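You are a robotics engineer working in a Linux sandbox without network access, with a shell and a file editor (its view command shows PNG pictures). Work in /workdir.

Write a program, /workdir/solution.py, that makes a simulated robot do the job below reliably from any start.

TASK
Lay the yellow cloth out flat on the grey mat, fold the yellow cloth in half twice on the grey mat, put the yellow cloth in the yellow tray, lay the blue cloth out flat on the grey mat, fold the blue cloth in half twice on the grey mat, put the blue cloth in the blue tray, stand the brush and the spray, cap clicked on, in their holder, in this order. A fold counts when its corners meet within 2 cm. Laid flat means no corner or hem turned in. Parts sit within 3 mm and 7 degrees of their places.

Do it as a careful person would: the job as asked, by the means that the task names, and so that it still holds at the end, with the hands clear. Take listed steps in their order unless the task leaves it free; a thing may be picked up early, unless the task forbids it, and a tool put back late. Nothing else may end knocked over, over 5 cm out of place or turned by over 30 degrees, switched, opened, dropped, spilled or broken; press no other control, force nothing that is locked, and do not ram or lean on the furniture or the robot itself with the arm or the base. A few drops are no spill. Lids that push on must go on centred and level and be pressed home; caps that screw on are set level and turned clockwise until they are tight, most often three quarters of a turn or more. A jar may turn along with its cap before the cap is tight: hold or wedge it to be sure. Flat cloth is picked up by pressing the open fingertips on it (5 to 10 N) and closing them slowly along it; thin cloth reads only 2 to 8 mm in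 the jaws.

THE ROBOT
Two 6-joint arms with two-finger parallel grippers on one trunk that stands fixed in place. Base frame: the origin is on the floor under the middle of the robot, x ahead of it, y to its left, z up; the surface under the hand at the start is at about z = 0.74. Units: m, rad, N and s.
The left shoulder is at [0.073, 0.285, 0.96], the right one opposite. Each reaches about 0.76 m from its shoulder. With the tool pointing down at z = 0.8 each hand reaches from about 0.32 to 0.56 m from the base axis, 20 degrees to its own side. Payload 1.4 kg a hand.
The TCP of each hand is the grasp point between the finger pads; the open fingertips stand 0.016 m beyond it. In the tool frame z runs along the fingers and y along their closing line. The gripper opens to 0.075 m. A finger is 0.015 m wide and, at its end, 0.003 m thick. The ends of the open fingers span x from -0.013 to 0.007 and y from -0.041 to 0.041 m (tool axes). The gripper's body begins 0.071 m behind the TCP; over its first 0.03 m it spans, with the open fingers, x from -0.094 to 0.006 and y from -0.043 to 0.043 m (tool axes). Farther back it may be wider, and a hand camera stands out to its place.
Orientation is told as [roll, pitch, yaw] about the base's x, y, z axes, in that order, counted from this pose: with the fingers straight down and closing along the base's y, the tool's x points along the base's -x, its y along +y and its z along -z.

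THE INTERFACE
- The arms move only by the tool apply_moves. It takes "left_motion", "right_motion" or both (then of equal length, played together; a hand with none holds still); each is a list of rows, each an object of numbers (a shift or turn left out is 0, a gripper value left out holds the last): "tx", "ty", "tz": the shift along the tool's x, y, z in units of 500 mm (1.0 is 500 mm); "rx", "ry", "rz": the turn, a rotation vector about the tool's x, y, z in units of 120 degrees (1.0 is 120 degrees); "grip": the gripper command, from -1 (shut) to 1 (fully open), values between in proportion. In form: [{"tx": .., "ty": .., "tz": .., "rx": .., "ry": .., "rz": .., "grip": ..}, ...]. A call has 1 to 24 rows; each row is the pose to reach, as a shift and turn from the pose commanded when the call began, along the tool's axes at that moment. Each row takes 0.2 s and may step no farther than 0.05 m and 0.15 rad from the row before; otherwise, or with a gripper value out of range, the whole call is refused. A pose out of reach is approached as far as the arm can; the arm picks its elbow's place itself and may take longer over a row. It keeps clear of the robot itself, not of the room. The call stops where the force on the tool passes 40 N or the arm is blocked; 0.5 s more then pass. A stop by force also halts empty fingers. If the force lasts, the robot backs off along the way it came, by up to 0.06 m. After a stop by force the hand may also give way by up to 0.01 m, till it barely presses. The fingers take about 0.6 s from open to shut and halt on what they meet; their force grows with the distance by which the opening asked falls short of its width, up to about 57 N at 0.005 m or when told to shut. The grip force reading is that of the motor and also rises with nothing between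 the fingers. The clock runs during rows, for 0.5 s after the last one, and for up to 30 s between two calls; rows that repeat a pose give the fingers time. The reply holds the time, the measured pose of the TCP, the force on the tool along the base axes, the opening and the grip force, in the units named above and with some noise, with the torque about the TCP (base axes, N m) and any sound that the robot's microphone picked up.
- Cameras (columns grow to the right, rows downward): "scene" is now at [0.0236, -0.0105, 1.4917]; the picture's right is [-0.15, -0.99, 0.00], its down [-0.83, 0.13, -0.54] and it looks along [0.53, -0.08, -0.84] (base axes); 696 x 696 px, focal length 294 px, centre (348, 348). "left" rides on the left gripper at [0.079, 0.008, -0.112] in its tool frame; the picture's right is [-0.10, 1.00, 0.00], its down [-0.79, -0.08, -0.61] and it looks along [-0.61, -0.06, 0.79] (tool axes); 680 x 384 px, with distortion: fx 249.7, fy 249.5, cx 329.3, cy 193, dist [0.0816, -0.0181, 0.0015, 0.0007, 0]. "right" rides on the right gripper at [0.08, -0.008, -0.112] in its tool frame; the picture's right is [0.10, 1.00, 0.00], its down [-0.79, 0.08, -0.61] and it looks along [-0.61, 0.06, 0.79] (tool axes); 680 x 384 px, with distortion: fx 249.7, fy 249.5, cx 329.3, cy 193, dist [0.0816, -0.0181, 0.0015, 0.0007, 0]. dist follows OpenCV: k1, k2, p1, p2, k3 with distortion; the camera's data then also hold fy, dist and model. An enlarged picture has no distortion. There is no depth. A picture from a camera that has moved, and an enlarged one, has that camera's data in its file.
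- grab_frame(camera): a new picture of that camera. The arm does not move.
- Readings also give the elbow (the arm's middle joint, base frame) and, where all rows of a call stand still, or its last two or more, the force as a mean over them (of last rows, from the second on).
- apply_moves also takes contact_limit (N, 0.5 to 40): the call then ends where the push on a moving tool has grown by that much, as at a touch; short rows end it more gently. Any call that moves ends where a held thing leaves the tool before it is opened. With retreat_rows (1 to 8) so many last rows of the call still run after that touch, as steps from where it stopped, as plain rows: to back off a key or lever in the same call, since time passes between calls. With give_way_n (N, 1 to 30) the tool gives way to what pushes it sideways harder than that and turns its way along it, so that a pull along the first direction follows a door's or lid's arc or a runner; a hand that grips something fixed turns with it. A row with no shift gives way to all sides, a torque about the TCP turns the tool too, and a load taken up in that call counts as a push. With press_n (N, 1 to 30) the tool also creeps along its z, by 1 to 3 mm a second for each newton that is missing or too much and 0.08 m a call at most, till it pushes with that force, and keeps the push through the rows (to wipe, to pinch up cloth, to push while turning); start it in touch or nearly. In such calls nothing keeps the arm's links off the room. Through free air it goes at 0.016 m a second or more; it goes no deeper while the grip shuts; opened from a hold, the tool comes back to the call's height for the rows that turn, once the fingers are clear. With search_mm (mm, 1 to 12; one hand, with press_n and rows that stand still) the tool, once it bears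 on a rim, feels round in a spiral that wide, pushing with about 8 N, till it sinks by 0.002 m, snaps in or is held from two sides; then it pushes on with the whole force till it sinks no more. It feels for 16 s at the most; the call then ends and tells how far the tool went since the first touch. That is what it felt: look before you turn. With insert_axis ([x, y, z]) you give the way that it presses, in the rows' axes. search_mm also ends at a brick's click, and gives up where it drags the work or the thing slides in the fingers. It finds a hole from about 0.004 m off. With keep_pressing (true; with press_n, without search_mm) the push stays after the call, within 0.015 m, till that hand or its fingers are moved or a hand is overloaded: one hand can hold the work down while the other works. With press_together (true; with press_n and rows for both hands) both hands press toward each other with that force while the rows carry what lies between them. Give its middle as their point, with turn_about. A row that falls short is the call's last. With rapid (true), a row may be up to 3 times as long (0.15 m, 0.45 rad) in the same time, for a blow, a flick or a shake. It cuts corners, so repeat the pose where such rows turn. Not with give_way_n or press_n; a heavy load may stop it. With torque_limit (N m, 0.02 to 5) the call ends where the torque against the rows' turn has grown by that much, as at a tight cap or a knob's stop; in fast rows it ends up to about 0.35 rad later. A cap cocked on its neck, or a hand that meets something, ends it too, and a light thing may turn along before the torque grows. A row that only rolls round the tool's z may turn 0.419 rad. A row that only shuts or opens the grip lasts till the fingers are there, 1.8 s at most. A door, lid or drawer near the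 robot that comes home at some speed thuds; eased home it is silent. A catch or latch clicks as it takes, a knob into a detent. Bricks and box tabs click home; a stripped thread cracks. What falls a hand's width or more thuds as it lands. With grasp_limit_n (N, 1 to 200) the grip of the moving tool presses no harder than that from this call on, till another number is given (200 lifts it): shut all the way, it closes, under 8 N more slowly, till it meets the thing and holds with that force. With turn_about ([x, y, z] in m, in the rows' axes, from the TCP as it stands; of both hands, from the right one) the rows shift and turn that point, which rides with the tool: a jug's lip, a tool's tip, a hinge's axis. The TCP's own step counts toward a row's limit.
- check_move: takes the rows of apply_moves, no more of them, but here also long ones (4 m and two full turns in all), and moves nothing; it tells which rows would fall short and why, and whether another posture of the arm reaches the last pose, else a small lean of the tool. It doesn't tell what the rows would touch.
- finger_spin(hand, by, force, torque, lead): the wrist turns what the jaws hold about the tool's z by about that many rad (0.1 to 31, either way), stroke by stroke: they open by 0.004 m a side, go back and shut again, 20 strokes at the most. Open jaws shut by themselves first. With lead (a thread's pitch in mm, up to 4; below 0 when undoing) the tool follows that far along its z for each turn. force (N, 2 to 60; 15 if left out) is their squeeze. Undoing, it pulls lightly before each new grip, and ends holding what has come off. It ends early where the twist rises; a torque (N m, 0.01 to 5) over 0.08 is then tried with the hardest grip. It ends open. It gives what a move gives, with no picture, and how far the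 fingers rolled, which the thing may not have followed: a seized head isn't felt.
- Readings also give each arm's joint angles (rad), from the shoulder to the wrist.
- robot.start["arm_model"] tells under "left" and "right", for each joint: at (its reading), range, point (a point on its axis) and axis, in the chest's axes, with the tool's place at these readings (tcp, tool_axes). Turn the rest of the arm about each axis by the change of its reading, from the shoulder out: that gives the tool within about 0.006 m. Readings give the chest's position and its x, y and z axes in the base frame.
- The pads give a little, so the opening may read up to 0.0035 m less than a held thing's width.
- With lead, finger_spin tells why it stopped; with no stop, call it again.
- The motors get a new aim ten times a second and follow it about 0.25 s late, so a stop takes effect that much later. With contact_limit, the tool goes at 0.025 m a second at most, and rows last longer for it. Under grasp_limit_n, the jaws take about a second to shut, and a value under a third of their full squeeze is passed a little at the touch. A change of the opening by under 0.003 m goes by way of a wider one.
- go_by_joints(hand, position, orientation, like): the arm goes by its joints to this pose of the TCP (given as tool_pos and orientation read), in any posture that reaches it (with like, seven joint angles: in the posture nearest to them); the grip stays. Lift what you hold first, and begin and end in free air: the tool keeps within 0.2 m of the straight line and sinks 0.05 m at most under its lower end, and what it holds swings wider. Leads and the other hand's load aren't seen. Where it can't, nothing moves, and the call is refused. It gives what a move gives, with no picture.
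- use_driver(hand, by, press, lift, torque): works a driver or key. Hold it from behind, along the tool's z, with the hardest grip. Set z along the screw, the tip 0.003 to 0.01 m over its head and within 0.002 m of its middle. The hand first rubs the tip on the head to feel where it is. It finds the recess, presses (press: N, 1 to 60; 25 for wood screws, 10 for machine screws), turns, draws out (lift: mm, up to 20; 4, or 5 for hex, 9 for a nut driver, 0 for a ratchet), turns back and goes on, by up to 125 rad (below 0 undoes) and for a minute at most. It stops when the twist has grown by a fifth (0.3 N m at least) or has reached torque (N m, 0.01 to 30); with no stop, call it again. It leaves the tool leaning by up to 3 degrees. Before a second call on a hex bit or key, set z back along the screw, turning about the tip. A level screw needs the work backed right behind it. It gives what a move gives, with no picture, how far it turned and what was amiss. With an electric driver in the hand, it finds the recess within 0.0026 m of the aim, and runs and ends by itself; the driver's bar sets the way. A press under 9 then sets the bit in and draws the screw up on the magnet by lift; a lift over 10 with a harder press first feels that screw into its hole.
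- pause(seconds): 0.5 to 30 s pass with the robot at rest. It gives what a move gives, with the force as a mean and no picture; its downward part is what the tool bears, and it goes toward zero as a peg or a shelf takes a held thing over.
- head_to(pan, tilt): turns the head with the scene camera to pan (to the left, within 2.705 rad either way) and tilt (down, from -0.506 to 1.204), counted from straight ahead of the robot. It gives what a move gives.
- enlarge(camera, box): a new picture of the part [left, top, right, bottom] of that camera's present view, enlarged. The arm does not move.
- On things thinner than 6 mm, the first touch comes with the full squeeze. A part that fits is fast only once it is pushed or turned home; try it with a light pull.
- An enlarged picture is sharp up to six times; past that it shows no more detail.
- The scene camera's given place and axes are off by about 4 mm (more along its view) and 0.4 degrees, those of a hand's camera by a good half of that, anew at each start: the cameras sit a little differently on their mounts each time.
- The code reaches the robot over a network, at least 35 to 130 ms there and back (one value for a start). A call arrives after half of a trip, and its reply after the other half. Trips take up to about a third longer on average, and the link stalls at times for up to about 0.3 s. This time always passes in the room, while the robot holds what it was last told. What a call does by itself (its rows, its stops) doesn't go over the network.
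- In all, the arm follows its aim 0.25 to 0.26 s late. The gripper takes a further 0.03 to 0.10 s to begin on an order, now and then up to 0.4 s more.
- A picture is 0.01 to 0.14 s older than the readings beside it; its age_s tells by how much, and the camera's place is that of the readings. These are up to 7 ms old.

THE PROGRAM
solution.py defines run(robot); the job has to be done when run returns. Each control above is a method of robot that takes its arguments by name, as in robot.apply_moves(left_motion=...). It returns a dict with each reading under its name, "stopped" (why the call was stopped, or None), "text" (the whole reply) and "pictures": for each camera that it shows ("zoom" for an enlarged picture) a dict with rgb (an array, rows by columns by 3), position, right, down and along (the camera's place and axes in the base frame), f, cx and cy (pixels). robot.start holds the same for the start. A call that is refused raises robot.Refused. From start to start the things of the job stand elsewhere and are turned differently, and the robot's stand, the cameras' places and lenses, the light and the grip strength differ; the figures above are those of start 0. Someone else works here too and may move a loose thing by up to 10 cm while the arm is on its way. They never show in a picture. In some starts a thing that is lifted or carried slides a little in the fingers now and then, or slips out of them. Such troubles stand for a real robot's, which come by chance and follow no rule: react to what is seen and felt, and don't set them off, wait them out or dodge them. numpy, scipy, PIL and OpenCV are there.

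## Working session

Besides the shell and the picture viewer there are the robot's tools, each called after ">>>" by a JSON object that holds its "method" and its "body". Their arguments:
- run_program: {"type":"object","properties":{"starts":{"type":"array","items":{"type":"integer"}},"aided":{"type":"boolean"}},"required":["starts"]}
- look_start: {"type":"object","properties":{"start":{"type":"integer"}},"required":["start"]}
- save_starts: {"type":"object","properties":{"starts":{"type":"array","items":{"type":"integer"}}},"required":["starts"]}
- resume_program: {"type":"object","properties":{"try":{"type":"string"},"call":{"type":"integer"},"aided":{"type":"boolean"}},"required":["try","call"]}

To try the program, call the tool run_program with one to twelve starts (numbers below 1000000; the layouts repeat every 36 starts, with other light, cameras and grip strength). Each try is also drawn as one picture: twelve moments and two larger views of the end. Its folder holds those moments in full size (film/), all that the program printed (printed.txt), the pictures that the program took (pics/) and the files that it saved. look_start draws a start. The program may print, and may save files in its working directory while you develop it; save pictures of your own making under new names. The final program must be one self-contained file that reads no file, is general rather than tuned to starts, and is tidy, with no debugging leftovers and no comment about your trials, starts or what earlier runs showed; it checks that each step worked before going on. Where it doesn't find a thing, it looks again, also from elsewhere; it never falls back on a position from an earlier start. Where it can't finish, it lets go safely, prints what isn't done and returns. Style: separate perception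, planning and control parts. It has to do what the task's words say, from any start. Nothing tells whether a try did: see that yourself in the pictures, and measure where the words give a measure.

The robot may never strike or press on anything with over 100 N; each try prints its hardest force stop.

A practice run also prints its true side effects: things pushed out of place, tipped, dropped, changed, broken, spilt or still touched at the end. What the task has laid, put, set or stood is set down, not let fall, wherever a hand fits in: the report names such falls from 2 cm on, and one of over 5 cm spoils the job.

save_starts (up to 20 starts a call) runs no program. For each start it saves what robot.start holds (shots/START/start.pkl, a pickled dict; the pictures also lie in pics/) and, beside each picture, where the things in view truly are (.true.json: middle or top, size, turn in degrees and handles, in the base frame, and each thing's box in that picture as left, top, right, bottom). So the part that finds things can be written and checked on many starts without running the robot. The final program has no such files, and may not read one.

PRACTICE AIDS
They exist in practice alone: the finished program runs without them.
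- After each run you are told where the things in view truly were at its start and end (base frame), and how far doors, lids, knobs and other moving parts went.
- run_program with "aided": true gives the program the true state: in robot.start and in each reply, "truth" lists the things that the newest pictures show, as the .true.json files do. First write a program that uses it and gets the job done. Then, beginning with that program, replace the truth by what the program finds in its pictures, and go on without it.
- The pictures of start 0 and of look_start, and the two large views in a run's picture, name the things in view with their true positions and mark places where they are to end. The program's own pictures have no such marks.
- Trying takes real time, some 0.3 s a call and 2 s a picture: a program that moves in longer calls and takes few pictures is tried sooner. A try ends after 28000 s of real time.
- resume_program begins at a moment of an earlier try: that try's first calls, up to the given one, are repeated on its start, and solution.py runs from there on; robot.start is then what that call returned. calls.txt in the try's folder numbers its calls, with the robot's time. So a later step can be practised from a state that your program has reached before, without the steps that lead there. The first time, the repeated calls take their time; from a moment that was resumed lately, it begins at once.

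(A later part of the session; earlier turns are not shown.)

```bash
cd /workdir && cat src/30_cloth.py src/40_plan.py
```

```text
# ----------------------------------------------------------------------------
# Perception: trays and cloths
# ----------------------------------------------------------------------------

COLOURS = {"yellow": (24, 122), "blue": (106, 95)}  # hue, least saturation
TRAY_HALF, TRAY_RIM, TRAY_FLOOR = 0.088, 0.02, 0.004
CLOTH_SIDE, CLOTH_HEIGHT = 0.25, 0.002


def colour_mask(view, colour):
    hue, least = COLOURS[colour]
    hsv = cv2.cvtColor(cv2.GaussianBlur(view.rgb, (0, 0), 0.7), cv2.COLOR_RGB2HSV).astype(np.float32)
    return ((abs(wrap(hsv[..., 0] - hue, 180)) < 11) & (hsv[..., 1] > least) & (hsv[..., 2] > 25)).astype(np.uint8)


def hull_mask(view, points):
    hull = cv2.convexHull(np.round(view.project(points) * 8).astype(np.int32))
    return cv2.fillConvexPoly(np.zeros(view.rgb.shape[:2], np.uint8), hull, 1, shift=3)


def tray_box(tray, margin=0.0):
    return [at(place, height) for place in tray.place(SQUARE * (TRAY_HALF + margin)) for height in (0.0, TRAY_RIM)]


def find_tray(view, colour):
    """The square of this colour that has a tray's size, or None."""
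    mask = colour_mask(view, colour).astype(np.float32)
    grid = Grid(view.on_level(np.array(mask.shape[::-1]) / 2), 0.45, 0.003)
    top = view.sample(mask, grid.points(TRAY_RIM / 2))
    size, best = int(2 * TRAY_HALF / grid.step), (0.0, None)
    for yaw in np.radians(np.arange(-45, 45, 5)):
        turn = cv2.getRotationMatrix2D(tuple((np.array(top.shape) - 1) / 2), -np.degrees(yaw), 1.0)
        upright = cv2.warpAffine(top, turn, top.shape)
        inside, near, far = (cv2.blur(upright, (n, n)) * n * n for n in (size - 2, size + 4, size + 10))
        score = 3 * inside / (size - 2) ** 2 - 2 - (far - near) / (12 * size + 84)
        row, column = np.unravel_index(score.argmax(), score.shape)
        pixel = cv2.invertAffineTransform(turn) @ [column, row, 1]
        best = max(best, (score.max(), Square(grid.place(pixel), yaw)), key=lambda pair: pair[0])
    return refine_tray(view, mask, best[1]) if best[0] > 0.35 else None


def tray_is_at(view, colour, tray):
    return colour_mask(view, colour)[hull_mask(view, tray_box(tray, -0.003)) > 0].mean() > 0.95


def refine_tray(view, mask, tray):
    """Fit the tray's silhouette to the mask's border."""
    inner = cv2.distanceTransform(mask.astype(np.uint8), cv2.DIST_L2, 5)
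    distance = cv2.distanceTransform(1 - mask.astype(np.uint8), cv2.DIST_L2, 5) - inner
    shares = np.linspace(0.12, 0.88, 15)[:, None]

    def gaps(x):
        square, points = Square(x[:2], x[2]), []
        corners = square.place(SQUARE * TRAY_HALF)
        for a, b in zip(corners, np.roll(corners, -1, 0)):
            faces_camera = left_of(b - a) @ (view.pose.p[:2] - a) < 0
            points += [at(place, 0.002 if faces_camera else TRAY_RIM) for place in a + shares * (b - a)]
        return ndimage.map_coordinates(distance, view.project(points).T[::-1], order=1, mode="nearest")

    x = least_squares(gaps, [*tray.middle, tray.yaw], loss="cauchy", f_scale=2.0, x_scale=[0.01, 0.01, 0.1]).x
    return Square(x[:2], x[2])


def resampled(loop, step=0.001):
    closed = np.vstack([loop, loop[:1]])
    length = np.r_[0, np.cumsum(np.linalg.norm(np.diff(closed, axis=0), axis=1))]
    marks = np.arange(0, length[-1], step)
    return np.stack([np.interp(marks, length, closed[:, k]) for k in (0, 1)], 1)


def signed_area(loop):
    return 0.5 * float(np.sum(loop[:, 0] * np.roll(loop[:, 1], -1) - loop[:, 1] * np.roll(loop[:, 0], -1)))


@dataclass
class Corner:
    """A sharp turn of a cloth's outline, which runs counterclockwise."""
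    place: np.ndarray
    index: int
    edges: np.ndarray  # directions of the outline's two arms: the one before, the one after
    angle: float
    square: float  # near 1 for a sharp right angle
    quality: float  # near 1 if it also lies flat and single

    @property
    def inward(self):
        return unit(self.edges.sum(0))


@dataclass
class Hem:
    """A stretch of the outline that may be a hem between two corners."""
    ends: np.ndarray
    ways: np.ndarray  # its direction from each end
    length: float
    score: float  # above 0 for a likely one


class Cloth:
    """A cloth as one picture shows it, laid onto the table's plane."""

    def __init__(self, view, mask, hidden, height):
        self.view, self.mask, self.height = view, mask, height
        contour = max(cv2.findContours(mask, cv2.RETR_EXTERNAL, cv2.CHAIN_APPROX_NONE)[0], key=len)[:, 0]
        contour = ndimage.gaussian_filter1d(contour.astype(float), 1.0, axis=0, mode="wrap")
        outline = resampled(view.on_level(contour, height)[:, :2])
        self.outline = outline if signed_area(outline) > 0 else outline[::-1]
        self.area = signed_area(self.outline)
        self.grid = Grid((outline.min(0) + outline.max(0)) / 2, np.ptp(outline, axis=0) / 2 + 0.02, 0.001)
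        self.filled = cv2.fillPoly(np.zeros(self.grid.shape, np.uint8),
                                   [np.round(self.grid.pixel(outline)).astype(np.int32)], 1)
        self.depth = cv2.distanceTransform(self.filled, cv2.DIST_L2, 5) * self.grid.step
        self.middle = self.grid.place(np.argwhere(self.filled).mean(0)[::-1])
        self.top = view.sample(view.rgb, self.grid.points(height))
        self.creases = self._creases()
        pixels = np.round(view.project([at(place, height) for place in self.outline])).astype(int)
        pixels = np.clip(pixels, 0, np.array(mask.shape[::-1]) - 1)
        self.cut = cv2.dilate(hidden, np.ones((9, 9), np.uint8))[pixels[:, 1], pixels[:, 0]] > 0
        self.corners = self._corners()

    def _creases(self):
        """The steepness of the shading within the outline, in shares of the brightness per millimetre."""
        inside = (self.depth > 0.0025).astype(np.float32)
        light = np.log(self.top.max(-1).astype(np.float32) + 5)
        smooth = cv2.GaussianBlur(light * inside, (0, 0), 1.5) / (cv2.GaussianBlur(inside, (0, 0), 1.5) + 1e-6)
        return np.hypot(*np.gradient(smooth)) * inside

    def stretch(self, index, first, last):
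        return self.outline[np.arange(index + first, index + last, np.sign(last - first)) % len(self.outline)]

    def _angles(self, span):
        before, after = (np.roll(self.outline, k, 0) - self.outline for k in (span, -span))
        return (np.arctan2(*before.T[::-1]) - np.arctan2(*after.T[::-1])) % (2 * np.pi)

    def _corners(self):
        sharp, wide = self._angles(9), self._angles(30)
        turn = sharp + self._angles(18)
        peaks = (turn == ndimage.minimum_filter1d(turn, 21, mode="wrap")) & (np.minimum(sharp, wide + 0.2) < 2.5)
        corners = []
        for index in np.nonzero(peaks & ~ndimage.maximum_filter1d(self.cut, 21, mode="wrap"))[0]:
            arms = [self.stretch(index, 3 * way, 22 * way) for way in (-1, 1)]
            edges = np.array([unit(arm[-7:].mean(0) - arm[:7].mean(0)) for arm in arms])
            angle = (heading(edges[0]) - heading(edges[1])) % (2 * np.pi)
            place = self.outline[index]
            if 0.5 < angle < 2.4:
                normals = np.array([left_of(edge) for edge in edges])
                meeting = np.linalg.solve(normals, [n @ arm.mean(0) for n, arm in zip(normals, arms)])
                place = meeting if norm(meeting - place) < 0.005 else place
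            shape = np.array([(sharp[index] - 1.68) / 0.3, (angle - np.pi / 2) / 0.25, (wide[index] - np.pi / 2) / 0.35])
            near = (np.linalg.norm(self.grid.points()[..., :2] - place, axis=-1) < 0.04) & (self.depth > 0.003)
            creased = np.percentile(self.creases[near], 92) if near.any() else 1.0
            square = float(np.exp(-shape @ shape / 4))
            corners.append(Corner(place, int(index), edges, angle, square, square / (1 + (creased / 0.03) ** 2)))
        return corners

    def hems(self):
        """Stretches between two corners, scored by how long, straight and smooth they are."""
        hems = []
        for a, b in itertools.permutations([corner for corner in self.corners if corner.angle < 2.6], 2):
            count, chord, line = (b.index - a.index) % len(self.outline), norm(b.place - a.place), unit(b.place - a.place)
            if not 0.12 < chord < CLOTH_SIDE + 0.018 or not 100 < count < 330:
                continue
            points = self.stretch(a.index, 0, count)
            insets = (points - a.place) @ left_of(line)
            band = points[count // 8:-count // 8:2, None] + np.outer([0.004, 0.008, 0.014, 0.022], left_of(line))
            rough = np.minimum(self.grid.look_up(self.creases, band), 0.05).mean()
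            length = min(CLOTH_SIDE, chord + 0.6 * (count / 1000 - chord) * (insets.min() > -0.015))
            ends = sum(0.6 * c.square + 0.3 * c.quality - 0.5 * max(0.0, c.angle - 1.9) for c in (a, b))
            score = 8 * (length - CLOTH_SIDE) + 25 * insets.min() - 6 * insets.max() - 50 * rough + ends
            ways = np.array([unit(points[55] - points[8]), unit(points[-55] - points[-8])])
            hems.append(Hem(np.array([a.place, b.place]), ways, length, float(score)))
        return hems

    def holds(self, other):
        """Whether what another picture shows of the cloth lies within this outline."""
        outside = other.outline[self.grid.look_up(self.filled, other.outline) < 0.5]
        return all(np.linalg.norm(self.outline - place, axis=1).min() < 0.006 for place in outside[::5])


class Quad:
    """Four straight hems fitted to a cloth's outline, counterclockwise."""

    def __init__(self, cloth):
        outline = cloth.outline
        corners = cv2.boxPoints(cv2.minAreaRect(outline.astype(np.float32))).astype(float)
        corners = corners if signed_area(corners) > 0 else corners[::-1]
        for _ in range(3):
            shares, insets = self._measure(corners, outline)
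            lines = []
            for k, start in enumerate(corners):
                mine = (abs(insets).argmin(0) == k) & (abs(shares[k] - 0.5) < 0.4)
                points = outline[mine] if mine.sum() > 10 else np.array([start, corners[(k + 1) % 4]])
                line = cv2.fitLine((1000 * points).astype(np.float32), cv2.DIST_HUBER, 0, 0.01, 0.01).ravel()
                lines.append([*left_of(line[:2]), left_of(line[:2]) @ line[2:] / 1000])
            pairs = np.stack([np.roll(lines, 1, 0), lines], 1)
            if abs(np.linalg.det(pairs[..., :2])).min() < 0.5:
                break
            corners = np.linalg.solve(pairs[..., :2], pairs[..., 2:])[..., 0]
        shares, insets = self._measure(corners, outline)
        self.corners, self.middle = corners, corners.mean(0)
        self.lengths = np.linalg.norm(np.roll(corners, -1, 0) - corners, axis=1)
        self.midpoints = (np.roll(corners, -1, 0) + corners) / 2
        self.corner_gaps = np.maximum(np.linalg.norm(outline[:, None] - corners, axis=-1).min(0), 0.0)
        self.hem_gaps = np.array([np.max(abs(insets[k]), initial=0.0,
                                         where=(abs(insets).argmin(0) == k) & (abs(shares[k] - 0.5) < 0.4))
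                                  for k in range(4)])

    @staticmethod
    def _measure(corners, points):
        """For each hem and point: how far along the hem it lies, as a share, and how far inside."""
        hems = np.roll(corners, -1, 0) - corners
        offsets = points - corners[:, None]
        lengths = np.linalg.norm(hems, axis=1, keepdims=True) + 1e-9
        return ((offsets * hems[:, None]).sum(-1) / lengths ** 2,
                (offsets * (hems[:, ::-1] * [-1, 1])[:, None]).sum(-1) / lengths)

    def inward(self, k):
        return unit(unit(self.corners[k - 1] - self.corners[k]) + unit(self.corners[(k + 1) % 4] - self.corners[k]))

    def facing(self, way):
        """The number of the hem that lies farthest this way."""
        return int(np.argmax([left_of(unit(self.corners[k] - self.corners[(k + 1) % 4])) @ way for k in range(4)]))


def is_spread(cloth, quad):
    """Whether the cloth lies single and four-sided, though it may be pleated or have a tip turned in."""
    return cloth.area > 0.044 and quad.hem_gaps.max() < 0.016 and 0.17 < quad.lengths.min() and quad.lengths.max() < 0.275


def is_flat(cloth, quad):
    """Whether it has its whole size, straight hems and four sharp corners."""
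    tips = [max((c for c in cloth.corners if norm(c.place - corner) < 0.016), key=lambda c: c.square, default=None)
            for corner in quad.corners]
    if not all(tip and tip.square > 0.25 for tip in tips):
        return False
    sides = np.array([norm(a.place - b.place) for a, b in zip(tips, tips[1:] + tips[:1])])
    return abs(sides - CLOTH_SIDE).max() < 0.009 and cloth.area > 0.0605 and quad.hem_gaps.max() < 0.007


def is_folded(cloth, quad, way, length, width):
    """Whether the outline is a clean rectangle, so long across this way and so wide along it."""
    sides = np.roll(quad.lengths, -quad.facing(way)) - [length, width] * 2
    return sides.min() > -0.012 and sides.max() < 0.011 and quad.corner_gaps.max() < 0.012 and quad.hem_gaps.max() < 0.008


def overhang(mat, places):
    """How far these places reach beyond the mat."""
    return float(abs(mat.offset(places)).max() - MAT_HALF)


def find_cloth(view, colour, tray=None, hidden=None, height=CLOTH_HEIGHT):
    """The largest patch of this colour outside its tray, or None."""
    hidden = np.zeros(view.rgb.shape[:2], np.uint8) if hidden is None else hidden.astype(np.uint8)
    hidden[[0, -1]] = hidden[:, [0, -1]] = 1
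    if tray is not None:
        hidden |= hull_mask(view, tray_box(tray, 0.004))
    mask = cv2.morphologyEx(colour_mask(view, colour) & (1 - hidden), cv2.MORPH_OPEN, np.ones((2, 2), np.uint8))
    mask = np.maximum(mask, np.roll(mask, -1, (0, 1))) & colour_mask(view, colour) & (1 - hidden)
    count, labels, stats, _ = cv2.connectedComponentsWithStats(mask)
    if count < 2 or stats[1:, cv2.CC_STAT_AREA].max() < 600:
        return None
    return Cloth(view, (labels == 1 + stats[1:, cv2.CC_STAT_AREA].argmax()).astype(np.uint8), hidden, height)
# ----------------------------------------------------------------------------
# Planning: the room, and hand poses in it
# ----------------------------------------------------------------------------

JOINT_MARGIN, ARM_GAP, ROOM_GAP = 0.12, 0.02, 0.012
AIR_GAP = 0.032  # between hands that carry the cloth
MOST_LEAN = 0.7
PINCH_OPENING = 0.04


class Room:
    """Both arms and what they must keep clear of."""

    PLATE = np.array([0.203, 0.447, 0.008])  # the plate under the arms: front edge, half width, half thickness
    PLATE_HEIGHT, ARM_FOOT = 0.88, 0.07
    LEFT_LIMIT = 0.475  # of the work space, from the mat's middle

    def __init__(self, arms, mat):
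        self.arms, self.mat = arms, mat
        self.things = {}

    def gap(self, hand, pose, opening=PINCH_OPENING, ignore=()):
        """The least room between this arm and anything but the other arm."""
        arm = self.arms[hand]
        balls = arm.balls(pose, opening)
        x, y, z, radius = balls.T
        beyond = np.maximum(np.c_[x, abs(y), abs(z - self.PLATE_HEIGHT)] - self.PLATE, 0)
        foot = np.hypot(np.hypot(x - arm.base[0], y - arm.base[1]), np.maximum(z - 1.0, 0)) - self.ARM_FOOT
        gaps = [(np.linalg.norm(beyond, axis=1) - radius).min(), (foot - radius).min(),
                (self.mat.middle[1] + self.LEFT_LIMIT - y - radius).min(),
                (z - radius - TABLE)[len(FINGER_BALLS):].min()]
        low = balls[z - radius < TABLE + 0.12]
        return min(gaps + [clearance(low, thing) for name, thing in self.things.items() if name not in ignore and len(low)])

    def allows(self, hand, *poses, least=ROOM_GAP, **options):
        return all(self.arms[hand].margin(pose) > JOINT_MARGIN and self.gap(hand, pose, **options) > least
                   for pose in poses)

    def arm_balls(self, hand, pose, opening=PINCH_OPENING):
        """The arm where it truly is, and where the robot takes it to be."""
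        arm = self.arms[hand]
        return arm.balls(pose, opening), arm.balls(arm.reading_for(pose), opening)

    def apart(self, poses, least=ARM_GAP):
        return len(poses) < 2 or min(map(clearance, *(self.arm_balls(hand, poses[hand]) for hand in HANDS))) > least

    def swing_is_free(self, starts, ends):
        """Whether the arms can turn their joints evenly from these poses to those."""
        joints = {hand: np.linspace(self.arms[hand].joints(starts[hand]), self.arms[hand].joints(ends[hand]), 14)
                  for hand in ends}
        for k in range(12, 0, -1):
            poses = {hand: self.arms[hand].chain(joints[hand][k])[0] for hand in ends}
            if not self.apart(poses, 0.01) or any(self.gap(hand, pose) < 0.006 for hand, pose in poses.items()):
                return False
        return True

    def way_in(self, poses):
        """Poses to pass between the parking places and these, or None."""
        parked = {hand: parking_pose(hand) for hand in poses}
        if self.swing_is_free(parked, poses):
            return []
        for rise, aside, ahead in itertools.product((0.07, 0.14, 0.2), (0.0, 0.05), (0.0, 0.05)):
            via = {hand: self.raised(hand, pose, [ahead, SIDE[hand] * aside, rise]) for hand, pose in poses.items()}
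            if all(via.values()) and self.swing_is_free(via, poses) and self.swing_is_free(parked, via):
                return [via]
        return None

    def raised(self, hand, pose, shift, **options):
        """The fingertips shifted so, with the hand tilted outward as far as the arm needs; or None."""
        outward = unit(pose.p[:2] - self.arms[hand].base[:2])
        poses = (tip_pose(pose.tip + shift, tilted(tilt * outward) @ pose.R) for tilt in np.arange(0, 0.9, 0.05))
        return next((pose for pose in poses if self.allows(hand, pose, **options)), None)


def rim_balls(tray):
    return np.array([[*at(place, TRAY_RIM - 0.002), -0.003] for place in resampled(tray.place(SQUARE * TRAY_HALF), 0.012)])


def column_balls(place, radius, height):
    return np.array([[*at(place, z), radius] for z in np.arange(height - radius / 2, 0, -radius)])


def parking_pose(hand):
    return Pose(np.array([0.33, 0.29 if hand == "left" else -0.34, 1.14]), tool_axes(0.0, 0.75))


def tilted(tilt):
    """The turn that makes downward fingers point toward tilt, by the angle that is its length."""
    return rot(np.r_[-left_of(tilt), 0.0])


@dataclass
class Pinch:
    """Where and how a hand sets its open fingertips on the table."""
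    place: np.ndarray
    yaw: float
    lean: float
    opening: float = PINCH_OPENING
    anchor: float = 0.0  # 1 or -1: the finger on that side of the tool's y stays put as the jaws close
    roll: float = 0.0  # lifts the finger on the tool's +y side

    def pose(self, height=0.0, width=None):
        """The hand's pose, so high above the table, when the jaws have closed to this width."""
        closed = 0.0 if width is None else self.opening - width
        place = self.place + self.anchor * closed / 2 * left_of(along(self.yaw))
        axes = rot(np.r_[self.roll * along(self.yaw), 0.0]) @ tool_axes(self.yaw, self.lean)
        return tip_pose(at(place, height + 0.005 * abs(np.sin(self.lean))), axes)


@dataclass
class Hold:
    """Where a hand holds cloth in the air; tilt is the level direction of its fingers, times the angle."""
    point: np.ndarray
    yaw: float
    tilt: np.ndarray

    def pose(self):
        return tip_pose(self.point, tilted(self.tilt) @ tool_axes(self.yaw))


def azimuth(room, hand, place):
    return heading(place[:2] - room.arms[hand].base[:2])


def own_turn(room, hand, place, yaw):
    """The same direction, counted within half a turn of the arm's own."""
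    return azimuth(room, hand, place) + wrap(yaw - azimuth(room, hand, place))


def reachable_hold(room, hand, point, yaw, tilt=(0.0, 0.0)):
    """The hold nearest to the wished one that the arm can take, or None."""
    bearing = azimuth(room, hand, point)
    yaw = float(np.clip(yaw, bearing - 1.8, bearing + 1.8))
    for more in sorted(np.arange(-0.6, 1.3, 0.1), key=abs):
        hold = Hold(point, yaw, np.asarray(tilt) + more * along(bearing))
        if room.allows(hand, hold.pose()):
            return hold
    return None


def pair_of_holds(room, points, yaws, tilts):
    """Holds for both hands near the wished tilts, but leaning apart as far as it takes; or None."""
    across = unit(points["left"][:2] - points["right"][:2])
    for spread, outward in sorted(itertools.product(np.arange(0.0, 0.9, 0.15), (0.0, 0.3, 0.6)), key=norm):
        holds = {hand: reachable_hold(room, hand, points[hand], yaws[hand], tilts[hand] - SIDE[hand] * spread * across
                                      + outward * along(azimuth(room, hand, points[hand]))) for hand in HANDS}
        if not all(holds.values()):
            return None
        if room.apart({hand: hold.pose() for hand, hold in holds.items()}, AIR_GAP):
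            return holds
    return None


def leaning_pinches(room, hand, places, yaw, **options):
    """For each lean at which the hand can set its fingertips down at all these places, those pinches; best first."""
    leans = sorted(np.arange(-0.4, MOST_LEAN + 0.01, 0.1), key=lambda lean: abs(lean - 0.12))
    rows = ([Pinch(place, own_turn(room, hand, places[0], yaw), lean, **options) for place in places] for lean in leans)
    return [row for row in rows if room.allows(hand, *(pinch.pose() for pinch in row), row[-1].pose(0.04))]


def pinch_place(cloth, target, yaw, opening=PINCH_OPENING, inset=0.002):
    """The place nearest to the target at which both fingertips stand on the cloth, or None."""
    places = Grid(target, 0.05, 0.002).points()[..., :2].reshape(-1, 2)
    feet = turned(SQUARE * [0.005, opening / 2 + 0.002], yaw)
    places = places[cloth.grid.look_up(cloth.depth, places[:, None] + feet).min(1) >= inset]
    return places[np.linalg.norm(places - target, axis=1).argmin()] if len(places) else None


def pinch_options(room, hand, cloth, target, yaws, yaw_cost, opening=PINCH_OPENING):
    """The pinches near a point of the cloth that the hand can take, each with its cost, the cheapest first."""
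    options = []
    for yaw in yaws:
        place = pinch_place(cloth, target, yaw, opening)
        for pinch, in [] if place is None else leaning_pinches(room, hand, [place], yaw, opening=opening):
            options.append((yaw_cost(pinch.yaw) + 2 * (pinch.lean - 0.1) ** 2 + 20 * norm(place - target), pinch))
    return sorted(options, key=lambda option: option[0])


def pair_of_pinches(room, options, most=40):
    """The cheapest pair among both hands' options that the arms can get to, and its cost; or None."""
    balls = {hand: [room.arm_balls(hand, pinch.pose(), pinch.opening) for _, pinch in options[hand][:most]] for hand in HANDS}
    pairs = sorted(itertools.product(*(range(len(balls[hand])) for hand in HANDS)),
                   key=lambda pair: options["left"][pair[0]][0] + options["right"][pair[1]][0])
    apart = ((left, right) for left, right in pairs
             if all(clearance(*both) > ARM_GAP for both in zip(balls["left"][left], balls["right"][right])))
    for left, right in itertools.islice(apart, 6):
        chosen = {"left": options["left"][left], "right": options["right"][right]}
        if room.way_in({hand: pinch.pose(0.04) for hand, (_, pinch) in chosen.items()}) is not None:
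            return sum(cost for cost, _ in chosen.values()), {hand: pinch for hand, (_, pinch) in chosen.items()}
    return None
```

```bash
cd /workdir && cat src/45_clothplan.py src/60_setup.py
```

```text
# ----------------------------------------------------------------------------
# Planning: spreading, folding and stowing a cloth
# ----------------------------------------------------------------------------

HEM_OPENING, HEM_INSETS = 0.044, np.array([0.009, 0.008])  # of the outer fingertip from a corner: along the hem, across
TAUT = 0.012  # how much farther apart than the hem is long the soft arms are told to go
DRAG_HEIGHT, STOW_HEIGHT = 0.055, 0.05
STAGGER = 0.01  # by which the first fold's lower layer stands out, so that a fingertip can catch it
FOLD_OPENINGS, FOLD_INSETS = [0.04, 0.05], [(0.012, 0.012), (0.008, 0.009)]


@dataclass
class Carry:
    """A pinch by one or both hands, and the way they then go."""
    pinches: dict
    way: list  # poses per hand, step by step
    onward: np.ndarray  # the direction in which the cloth is laid down


@dataclass
class Hang(Carry):
    """A carry by a hem, whose way down is planned once the hem is taut."""
    yaws: dict
    end: np.ndarray  # where the middle between the hands ends
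    length: float  # of the cloth below the hands
    gap: float  # between the hands
    ramp: float  # how much of the run-up for a shallow touchdown there is room for


@dataclass
class Slide:
    """Shut fingertips that press on the cloth and shift it."""
    pinches: dict
    shifts: dict


def pair_way(room, stations, yaws, leans):
    """Both hands' poses along stations of (middle, height, gap, turn), or None."""
    way = []
    for middle, height, gap, turn in stations:
        points = {hand: at(middle + SIDE[hand] * gap / 2 * along(np.pi / 2 + turn), height) for hand in HANDS}
        holds = pair_of_holds(room, points, {hand: yaws[hand] + turn for hand in HANDS},
                              {hand: leans[hand] * along(yaws[hand] + turn) for hand in HANDS})
        if holds is None:
            return None
        way.append({hand: hold.pose() for hand, hold in holds.items()})
    halfway = ({hand: a[hand].towards(b[hand], 0.5) for hand in HANDS} for a, b in zip(way, way[1:]))
    return way if all(map(room.apart, halfway)) else None


def rising(start, end, count=3):
    """Stations from one to the other that gain their height and their gap early."""
    return [tuple(a + (min(1.0, 1.5 * share) if k in (1, 2) else share) * (b - a) for k, (a, b) in enumerate(zip(start, end)))
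            for share in np.linspace(0, 1, count + 1)]


def station_of(pinches, height):
    across = pinches["left"].place - pinches["right"].place
    return (pinches["left"].place + pinches["right"].place) / 2, height, norm(across), wrap(heading(across) - np.pi / 2)


def hem_pinches(room, cloth, hem, way):
    """Pinches at the hem's ends, for laying it away from the robot (way 1) or toward it (-1), and their cost; or None."""
    ends, ways = (dict(zip(HANDS, pair[::-int(way)])) for pair in (hem.ends, hem.ways))
    if abs(wrap(heading(ends["left"] - ends["right"]) - np.pi / 2)) > 1.75:
        return None
    options = {}
    for hand in HANDS:
        best, inward = heading(ways[hand]), way * SIDE[hand] * -left_of(ways[hand])
        target = ends[hand] + HEM_INSETS[0] * ways[hand] + (HEM_INSETS[1] + HEM_OPENING / 2) * inward
        options[hand] = pinch_options(room, hand, cloth, target, best + np.add.outer([0, np.pi], [-0.25, 0, 0.25]).ravel(),
                                      lambda yaw: 8 * wrap(yaw - best, np.pi) ** 2 + 1.7 * (np.cos(yaw - best) < 0), HEM_OPENING)
    pair = pair_of_pinches(room, options)
    return pair and (*pair, {hand: wrap(pair[1][hand].yaw - heading(ways[hand]) - SIDE[hand] * np.pi / 2) for hand in HANDS})


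def spreading(room, hand, inner, yaw, onward):
    """Ways to open the jaws on the table while the inner finger stays at this place."""
    anchor = -np.sign(left_of(along(yaw)) @ onward)
    end = inner - anchor * HEM_OPENING / 2 * left_of(along(yaw))
    rows = leaning_pinches(room, hand, [inner - 0.035 * onward, end], yaw, anchor=anchor, opening=HEM_OPENING)
    return [row[-1] for row in rows if abs(row[-1].yaw - yaw) < 1e-6]


def hang_stations(hang, gap):
    """The way down: the tail meets the table at a shallow angle, so that it is drawn out and not tucked under."""
    steps = [(hang.length + 0.03 + 0.055 * hang.ramp, hang.length + 0.035),
             (hang.length + 0.02 + 0.05 * hang.ramp, hang.length + 0.008),
             (hang.length + 0.005 * hang.ramp, hang.length - 0.022), (0.075, 0.06)]
    return [(hang.end - hang.onward * short, height, gap, 0.0) for short, height in steps]


def plan_laying(room, hang, gap):
    """The way down with this gap between the hands, and the pinches that are undone at its end; or None."""
    spreads = [spreading(room, hand, hang.end + [0, SIDE[hand] * gap / 2], hang.yaws[hand], hang.onward) for hand in HANDS]
    spread = next((dict(zip(HANDS, pair)) for pair in itertools.product(*spreads)
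                   if room.apart({hand: pinch.pose(0, 0) for hand, pinch in zip(HANDS, pair)})), None)
    way = spread and pair_way(room, hang_stations(hang, gap), hang.yaws, {hand: spread[hand].lean for hand in HANDS})
    return way and (way, spread)


def flat_places(mat):
    """Where on the mat a flat cloth is best in reach."""
    y = np.clip(0.0, mat.middle[1] - 0.012, mat.middle[1] + 0.012)
    return [np.array([mat.middle[0] + x, y]) for x in (-0.005, -0.02, 0.012, -0.035, 0.03)]


def plan_hang(room, cloth, hem):
    """Lift the cloth by the ends of this hem and lay it down on the mat. Returns the cost and the plan, or None."""
    plans, inset = [], HEM_INSETS[1] + HEM_OPENING
    gap = min(CLOTH_SIDE, hem.length + 0.04) - 2 * HEM_INSETS[0]
    for way in (1.0, -1.0):
        pair = hem_pinches(room, cloth, hem, way)
        for (rank, target), ramp in itertools.product(enumerate(flat_places(room.mat)), (1.0, 0.5, 0.0)) if pair else ():
            cost, pinches, yaws = pair
            onward, start = np.array([way, 0.0]), station_of(pinches, 0.04)
            hang = Hang(pinches, [], onward, yaws, target + onward * (CLOTH_SIDE / 2 - inset), CLOTH_SIDE - inset, gap, ramp)
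            laying = plan_laying(room, hang, gap)
            hang.way = laying and pair_way(room, rising(start, hang_stations(hang, gap + TAUT)[0]), yaws,
                                           {hand: laying[1][hand].lean for hand in HANDS})
            if hang.way:
                plans.append((cost + 0.1 * rank + 0.5 * (1 - ramp) + 0.3 * abs(start[3]), hang))
                break
    return min(plans, key=lambda plan: plan[0], default=None)


def plan_drag(room, hand, cloth, corner, end, height):
    """Draw the cloth by a corner to this place, at first so high; or None."""
    onward, best = unit(end - corner.place), heading(corner.inward) + np.pi / 2
    turn = wrap(heading(onward) - heading(-corner.inward))
    options = pinch_options(room, hand, cloth, corner.place,
                            [best + more + half for more in (-0.6, -0.3, 0, 0.3, 0.6) for half in (0, np.pi)],
                            lambda yaw: 2 * wrap(yaw - best, np.pi) ** 2)
    for _, pinch in options[:8]:
        route = [(pinch.place, DRAG_HEIGHT, 0.0), (end - 0.02 * onward, DRAG_HEIGHT, turn), (end, 0.012, turn)]
        if height > DRAG_HEIGHT:
            route[1:1] = [(end - onward * (height - 0.04), height, turn), (end - onward * (height - 0.06), height - 0.06, turn)]
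        holds = [reachable_hold(room, hand, at(place, z), pinch.yaw + more) for place, z, more in route]
        if all(holds) and all(room.way_in({hand: pose}) is not None for pose in (pinch.pose(0.04), holds[-1].pose())):
            return Carry({hand: pinch}, [{hand: pose} for pose in (pinch.pose(0.03), *(hold.pose() for hold in holds))], onward)
    return None


def sweeps(cloth, end, things):
    """Whether the cloth would be drawn over one of these places on its way."""
    hull = cv2.convexHull(np.vstack([cloth.outline[::5], end]).astype(np.float32))
    return any(cv2.pointPolygonTest(hull, (float(x), float(y)), True) > -0.008 for x, y in things)


def plan_opening_drag(room, cloth, things, height, shunned):
    """The drag onto the mat that is likeliest to open the cloth, rather not by a corner at the shunned places; or None."""
    options = []
    for corner in cloth.corners:
        merit = 0.5 * corner.quality + 0.2 * (2.2 - corner.angle) - sum(norm(corner.place - place) < 0.04 for place in shunned)
        for offset in itertools.product(np.arange(-0.12, 0.13, 0.04), repeat=2):
            end = room.mat.place(offset)
            way = unit(end - corner.place)
            if norm(end - corner.place) > 0.08 and corner.angle < 2.3:
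                cost = 6 * norm(end - 0.17 * way - room.mat.middle) - unit(corner.place - cloth.middle) @ way - merit
                options.append((cost + sweeps(cloth, end, things), corner, end))
    tried = []
    for _, corner, end in sorted(options, key=lambda option: option[0]):
        for hand in sorted(HANDS, key=lambda hand: -SIDE[hand] * (corner.place[1] + end[1] / 2)):
            base = room.arms[hand].base[:2]
            if max(norm(end - base), norm(corner.place - base) - 0.04) < 0.6 and tried.count((corner.index, hand)) < 4:
                tried.append((corner.index, hand))
                plan = plan_drag(room, hand, cloth, corner, end, height)
                if plan:
                    return plan
    return None


def plan_slide(room, spots, shifts):
    """Both hands' fingertips on these two spots, to go on by these shifts; or None."""
    plans = []
    for order in ((0, 1), (1, 0)):
        if spots[order[0]][1] < spots[order[1]][1] - 0.06:
            continue
        options = {hand: [] for hand in HANDS}
        for (hand, k), turn in itertools.product(zip(HANDS, order), (0, -0.5, 0.5, -1.0, 1.0)):
            yaw = azimuth(room, hand, spots[k]) + turn
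            place = spots[k] + 0.004 * along(yaw)
            options[hand] += [(2 * (pinch.lean - 0.15) ** 2 + 0.2 * abs(turn), pinch) for pinch, _ in
                              leaning_pinches(room, hand, [place, place + shifts[k]], yaw, opening=0.0) if pinch.lean > 0.05]
        pair = pair_of_pinches(room, {hand: sorted(found, key=lambda option: option[0]) for hand, found in options.items()})
        moves = {hand: shifts[k] for hand, k in zip(HANDS, order)}
        if pair and room.apart({hand: pinch.pose().moved(np.r_[moves[hand], 0.0]) for hand, pinch in pair[1].items()}):
            plans.append((pair[0], Slide(pair[1], moves)))
    return min(plans, key=lambda plan: plan[0])[1] if plans else None


def spot_within(cloth, start, way):
    """The first place from start along this way that has room for a fingertip on the cloth."""
    places = start + np.outer(np.arange(-0.01, 0.06, 0.001), way)
    return places[(cloth.grid.look_up(cloth.depth, places) > 0.008).argmax()]


def plan_stretch(room, cloth, quad):
    """Pin one end of the shortest side and pull at the other, nearer to the pleat, to draw that out; or None."""
    k = int(quad.lengths.argmin())
    a, b, beyond_b, beyond_a = np.roll(quad.corners, -k, 0)
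    shares = np.linspace(0.08, 0.92, 40)
    lines = np.array([a + s * (b - a) + t * (beyond_a - a) for s in shares for t in (0.08, 0.16, 0.24, 0.32)])
    creases = cloth.grid.look_up(cloth.creases, lines).reshape(len(shares), -1).mean(1) ** 2
    if creases @ shares > 0.5 * creases.sum():
        a, b, beyond_a, beyond_b = b, a, beyond_b, beyond_a
    for pulled, pinned in ((0.05, 0.05), (0.05, 0.25), (0.25, 0.25), (0.25, 0.5), (0.5, 0.5), (0.05, 0.6), (0.25, 0.9)):
        start, opposite, pin = a + pulled * (beyond_a - a), b + pulled * (beyond_b - b), b + pinned * (beyond_b - b)
        way, missing = unit(start - opposite), CLOTH_SIDE - norm(start - opposite)
        for back in (0.0, 0.06) if missing > 0.003 else ():
            spots = [spot_within(cloth, start, -way), spot_within(cloth, pin + (0.012 + back) * way, way)]
            plan = plan_slide(room, spots, [(missing + 0.004) * way, np.zeros(2)])
            if plan:
                return plan
    return None


def plan_corner_pull(room, cloth, quad):
    """Pin the cloth and pull a rumpled corner out along the diagonal; or None."""
    def rumple(k):
        places = quad.corners[k] + np.array([r * turned(quad.inward(k), a) for r in (0.025, 0.035, 0.045) for a in np.arange(-0.6, 0.7, 0.1)])
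        return min(quad.corner_gaps[k], 0.02) * (cloth.grid.look_up(cloth.creases, places).mean() > 0.008)

    k = max(range(4), key=rumple)
    start, way = quad.corners[k], quad.inward(k)
    plans = (plan_slide(room, [spot_within(cloth, start, way), start + far * turned(way, angle)], [-(rumple(k) + 0.006) * way, np.zeros(2)])
             for far, angle in ((0.25, 0.0), (0.18, 0.0), (0.2, 0.45), (0.2, -0.45)) if rumple(k) > 0.005)
    return next(filter(None, plans), None)


def plan_shift(room, cloth, quad):
    """Draw the flat cloth wholly onto the mat by the two corners that lead; or None."""
    skew = wrap(heading(quad.midpoints[0] - quad.midpoints[2]) - room.mat.yaw, np.pi / 2)
    goal = flat_places(room.mat)[0]
    if abs(skew) > 0.3 or norm(goal - quad.middle) > 0.09:
        return None
    k = quad.facing(goal - quad.middle)
    spots = [spot_within(cloth, quad.corners[j], quad.inward(j)) for j in (k, (k + 1) % 4)]
    return plan_slide(room, spots, [goal + turned(spot - quad.middle, -skew) - spot for spot in spots])


def fold_pinches(room, ends, fold):
    """For the first fold (0) or the second (1): pinches that close across the line between the ends, and their cost; or None."""
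    line = unit(ends[0] - ends[1])
    places = sorted([ends[0] - FOLD_INSETS[fold][0] * line, ends[1] + FOLD_INSETS[fold][1] * line], key=lambda place: -place[1])
    options = {hand: sorted(((2 * (pinch.lean - 0.15) ** 2, pinch) for pinch, in
                             leaning_pinches(room, hand, [place], heading(other - place), opening=FOLD_OPENINGS[fold])
                             if pinch.lean > 0.05 or fold == 0), key=lambda option: option[0])
               for hand, place, other in zip(HANDS, places, places[::-1])}
    return pair_of_pinches(room, options)


def fold_steps(length, pleat):
    return [(length + 0.11, length + 0.02), (length + 0.06, length + 0.003), (length + 0.01, length - 0.015),
            (length / 2 + 0.005, length / 2), (0.022, 0.02), (0.0, 0.004), (-pleat - 0.008, 0.008)]


def plan_fold(room, pinches, target, onward):
    """Lift a cloth double by pinches on its middle line and lay it down with its middle at target; or None."""
    start, pleat = station_of(pinches, 0.03), pinches["left"].opening / 2
    gap, turn = start[2] + 0.003, start[3] + wrap(heading(onward) - start[3], np.pi)
    length = CLOTH_SIDE / 2 - pleat
    end = target + onward * (length - CLOTH_SIDE / 4)
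    steps = fold_steps(length, pleat)
    stations = [(end - onward * short, height, gap, turn) for short, height in steps]
    lifted = (start[0], length + 0.025, gap, start[3])
    way = pair_way(room, rising(lifted, stations[0], 2) + stations[1:], {hand: pinches[hand].yaw - start[3] for hand in HANDS},
                   {hand: pinch.lean for hand, pinch in pinches.items()})
    return way and Carry(pinches, [{hand: pinch.pose(0.03) for hand, pinch in pinches.items()}] + way, onward)


def fold_places(mat, onward):
    """Places on the mat for the middle of a once-folded cloth whose fold leads onward, the best in reach first."""
    free = MAT_HALF - 0.012 - CLOTH_SIDE * (abs(onward) / 4 + abs(onward[::-1]) / 2)
    places = [mat.place(free * share) for share in itertools.product((-1, 0, 1), (-1, -0.5, 0, 0.5, 1))]
    return sorted(places, key=lambda place: norm(place - [0.42, 0.0]))


def plan_first_fold(room, quad, side):
    """Fold the flat cloth and lay it turned so that both hands can take it for the second fold; or None."""
    k = quad.facing(np.array([0.0, 1.0]))
    ends = quad.midpoints[[k, k - 2]]
    ahead = unit(quad.midpoints[k - 1] - quad.midpoints[k - 3])
    pairs = {way: fold_pinches(room, ends - way * STAGGER / 2 * ahead, 0) for way in (1, -1)}
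    for count, angle in itertools.product((3, 8), np.radians([60, 70, 50, 80, 40, 90, -60, -70, -50, -80, -40, -90]) * side):
        pair = pairs[1 if left_of(along(angle)) @ (ends[0] - ends[1]) > 0 else -1]
        for target in fold_places(room.mat, along(angle))[count // 8 * 3:count] if pair else ():
            second = target + np.outer([1, -1], along(angle)) * CLOTH_SIDE / 4
            if all(fold_pinches(room, second + [shift, 0], 1) for shift in (0.008, -0.008)):
                plan = plan_fold(room, pair[1], target, along(angle))
                if plan:
                    return plan
    return None


def plan_second_fold(room, spine, hem, side):
    """Fold the once-folded cloth across and lay it with its closed corner toward the tray on that side; or None."""
    pair = fold_pinches(room, [spine, hem], 1)
    angles = [0.0, 0.3, -0.3] if (spine[1] - hem[1]) * side > 0 else side * np.array([1.2, 0.9, 0.6, 0.3, 0.0])
    offsets = [(-0.04, 0.06), (-0.04, 0.0), (0.02, 0.05), (0.02, 0.0), (-0.06, -0.06), (0.05, 0.0)]
    plans = (plan_fold(room, pair[1], room.mat.place([x, side * y]), along(angle))
             for angle, (x, y) in itertools.product(angles, offsets) if pair)
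    return next(filter(None, plans), None)


def plan_stow(room, hand, corner, inward, tray):
    """Draw the folded cloth by its closed corner over the rim and along the tray's diagonal; or None."""
    onward = max((unit(turned(c, tray.yaw)) for c in SQUARE), key=lambda way: way @ unit(tray.middle - corner - 0.1 * inward))
    inset, turn = 0.012, wrap(heading(onward) - heading(-inward))
    end = tray.middle + onward * (CLOTH_SIDE / 8 ** 0.5 - inset - PINCH_OPENING / 2 + 0.008)
    yaws = heading(inward) + np.array([1, -1]) * np.pi / 2
    for yaw in sorted(yaws, key=lambda yaw: abs(wrap(yaw - azimuth(room, hand, corner)))):
        anchor = np.sign(left_of(along(yaw)) @ inward)
        for pinch, in leaning_pinches(room, hand, [corner + inset * inward], yaw, anchor=anchor, roll=-anchor * 0.06)[:3]:
            start = pinch.pose(0.03, 0.0).tip[:2]
            route = [(start - 0.01 * inward, STOW_HEIGHT, 0.0), (end - 0.17 * onward, STOW_HEIGHT, turn),
                     (end - 0.08 * onward, STOW_HEIGHT, turn), (end - 0.015 * onward, 0.034, turn), (end, TRAY_FLOOR + 0.012, turn)]
            if (start - route[1][0]) @ onward > 0:
                del route[1]
            holds = [reachable_hold(room, hand, at(place, z), pinch.yaw + more) for place, z, more in route]
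            if all(holds) and room.way_in({hand: pinch.pose(0.04)}) is not None:
                return Carry({hand: pinch}, [{hand: hold.pose()} for hold in holds], onward)
    return None

def sighting_poses(arm, mat):
    """Hand poses of varied posture from which the camera sees most of the mat."""
    wishes = [(-0.16, 0.08, 0.20, 0.1, 0.15), (-0.08, 0.07, 0.15, 1.3, 0.15), (-0.05, 0.10, 0.13, 0.7, 0.45),
              (-0.14, -0.04, 0.16, 0.0, 0.35), (-0.02, 0.00, 0.13, 1.0, 0.10), (-0.12, 0.02, 0.21, 0.6, 0.20),
              (-0.10, 0.13, 0.14, 0.9, 0.05)]
    poses = []
    for x, y, height, yaw, lean in wishes:
        point = at(mat.place([x, y * arm.side]), height)
        point[0] = max(point[0], 0.26)
        options = (Pose(point, tool_axes(-arm.side * yaw, lean + more)) for more in np.arange(0, 0.5, 0.05))
        poses += list(itertools.islice((pose for pose in options if arm.margin(pose) > 0.15), 1))
    return poses


def set_up(motion, cameras):
    """Clear the view, find the mat and calibrate the scene camera and both arms against it."""
    motion.move({hand: [parking_pose(hand)] for hand in HANDS}, openings=dict.fromkeys(HANDS, FULL_OPENING))
    for pan, tilt in ((-0.1, 1.0), (0.1, 0.9), (-0.3, 0.9)):
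        motion.call("head_to", pan=pan, tilt=tilt)
        mat = find_mat(cameras.whole("scene"))
        view = mat and cameras.scene(mat.middle, MAT_HALF + 0.04)
        fit = mat and fit_camera_to_mat(view, mat, (25, 12, 5, 3))
        if fit:
            break
    else:
        raise Failed("the mat was not found")
    cameras.head = pan, tilt
    shift = (view.told.p - fit[0].p) * [1, 1, 0]
    mat.middle = mat.middle + shift[:2]
    cameras.correction = Pose(fit[0].p + shift - view.told.p, fit[0].R @ view.told.R.T)
    cameras.wide["scene"].pose = fit[0].moved(shift)
    for hand in HANDS:
        arm, sightings = motion.arms[hand], []
        fingertips = fingertip_gaps(cameras.enlarged(hand, [250, 120, 420, 216]), motion.reading(hand),
                                    motion.width(hand))
        for pose in sighting_poses(arm, mat):
            motion.travel({hand: [pose]})
            view = cameras.whole(hand)
            fit = fit_camera_to_mat(view, mat, (32, 15, 6, 3), gripper_shadow(view))
            if fit:
                sightings.append(Sighting(motion.reading(hand), view.told, *fit))
                arm.errors = fit_arm_errors(arm, sightings, fingertips)
        DBG(hand, len(sightings), 'sightings, last err', fit and np.degrees(rot_vector(fit[0].R @ view.pose.R.T)).round(2), fit and ((fit[0].p - view.pose.p) * 1e3).round(1), bool(fingertips))
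        if len(sightings) < 3:
            raise Failed(f"the {hand} camera does not see the mat")
        motion.travel({hand: [parking_pose(hand)]})
    return mat
```

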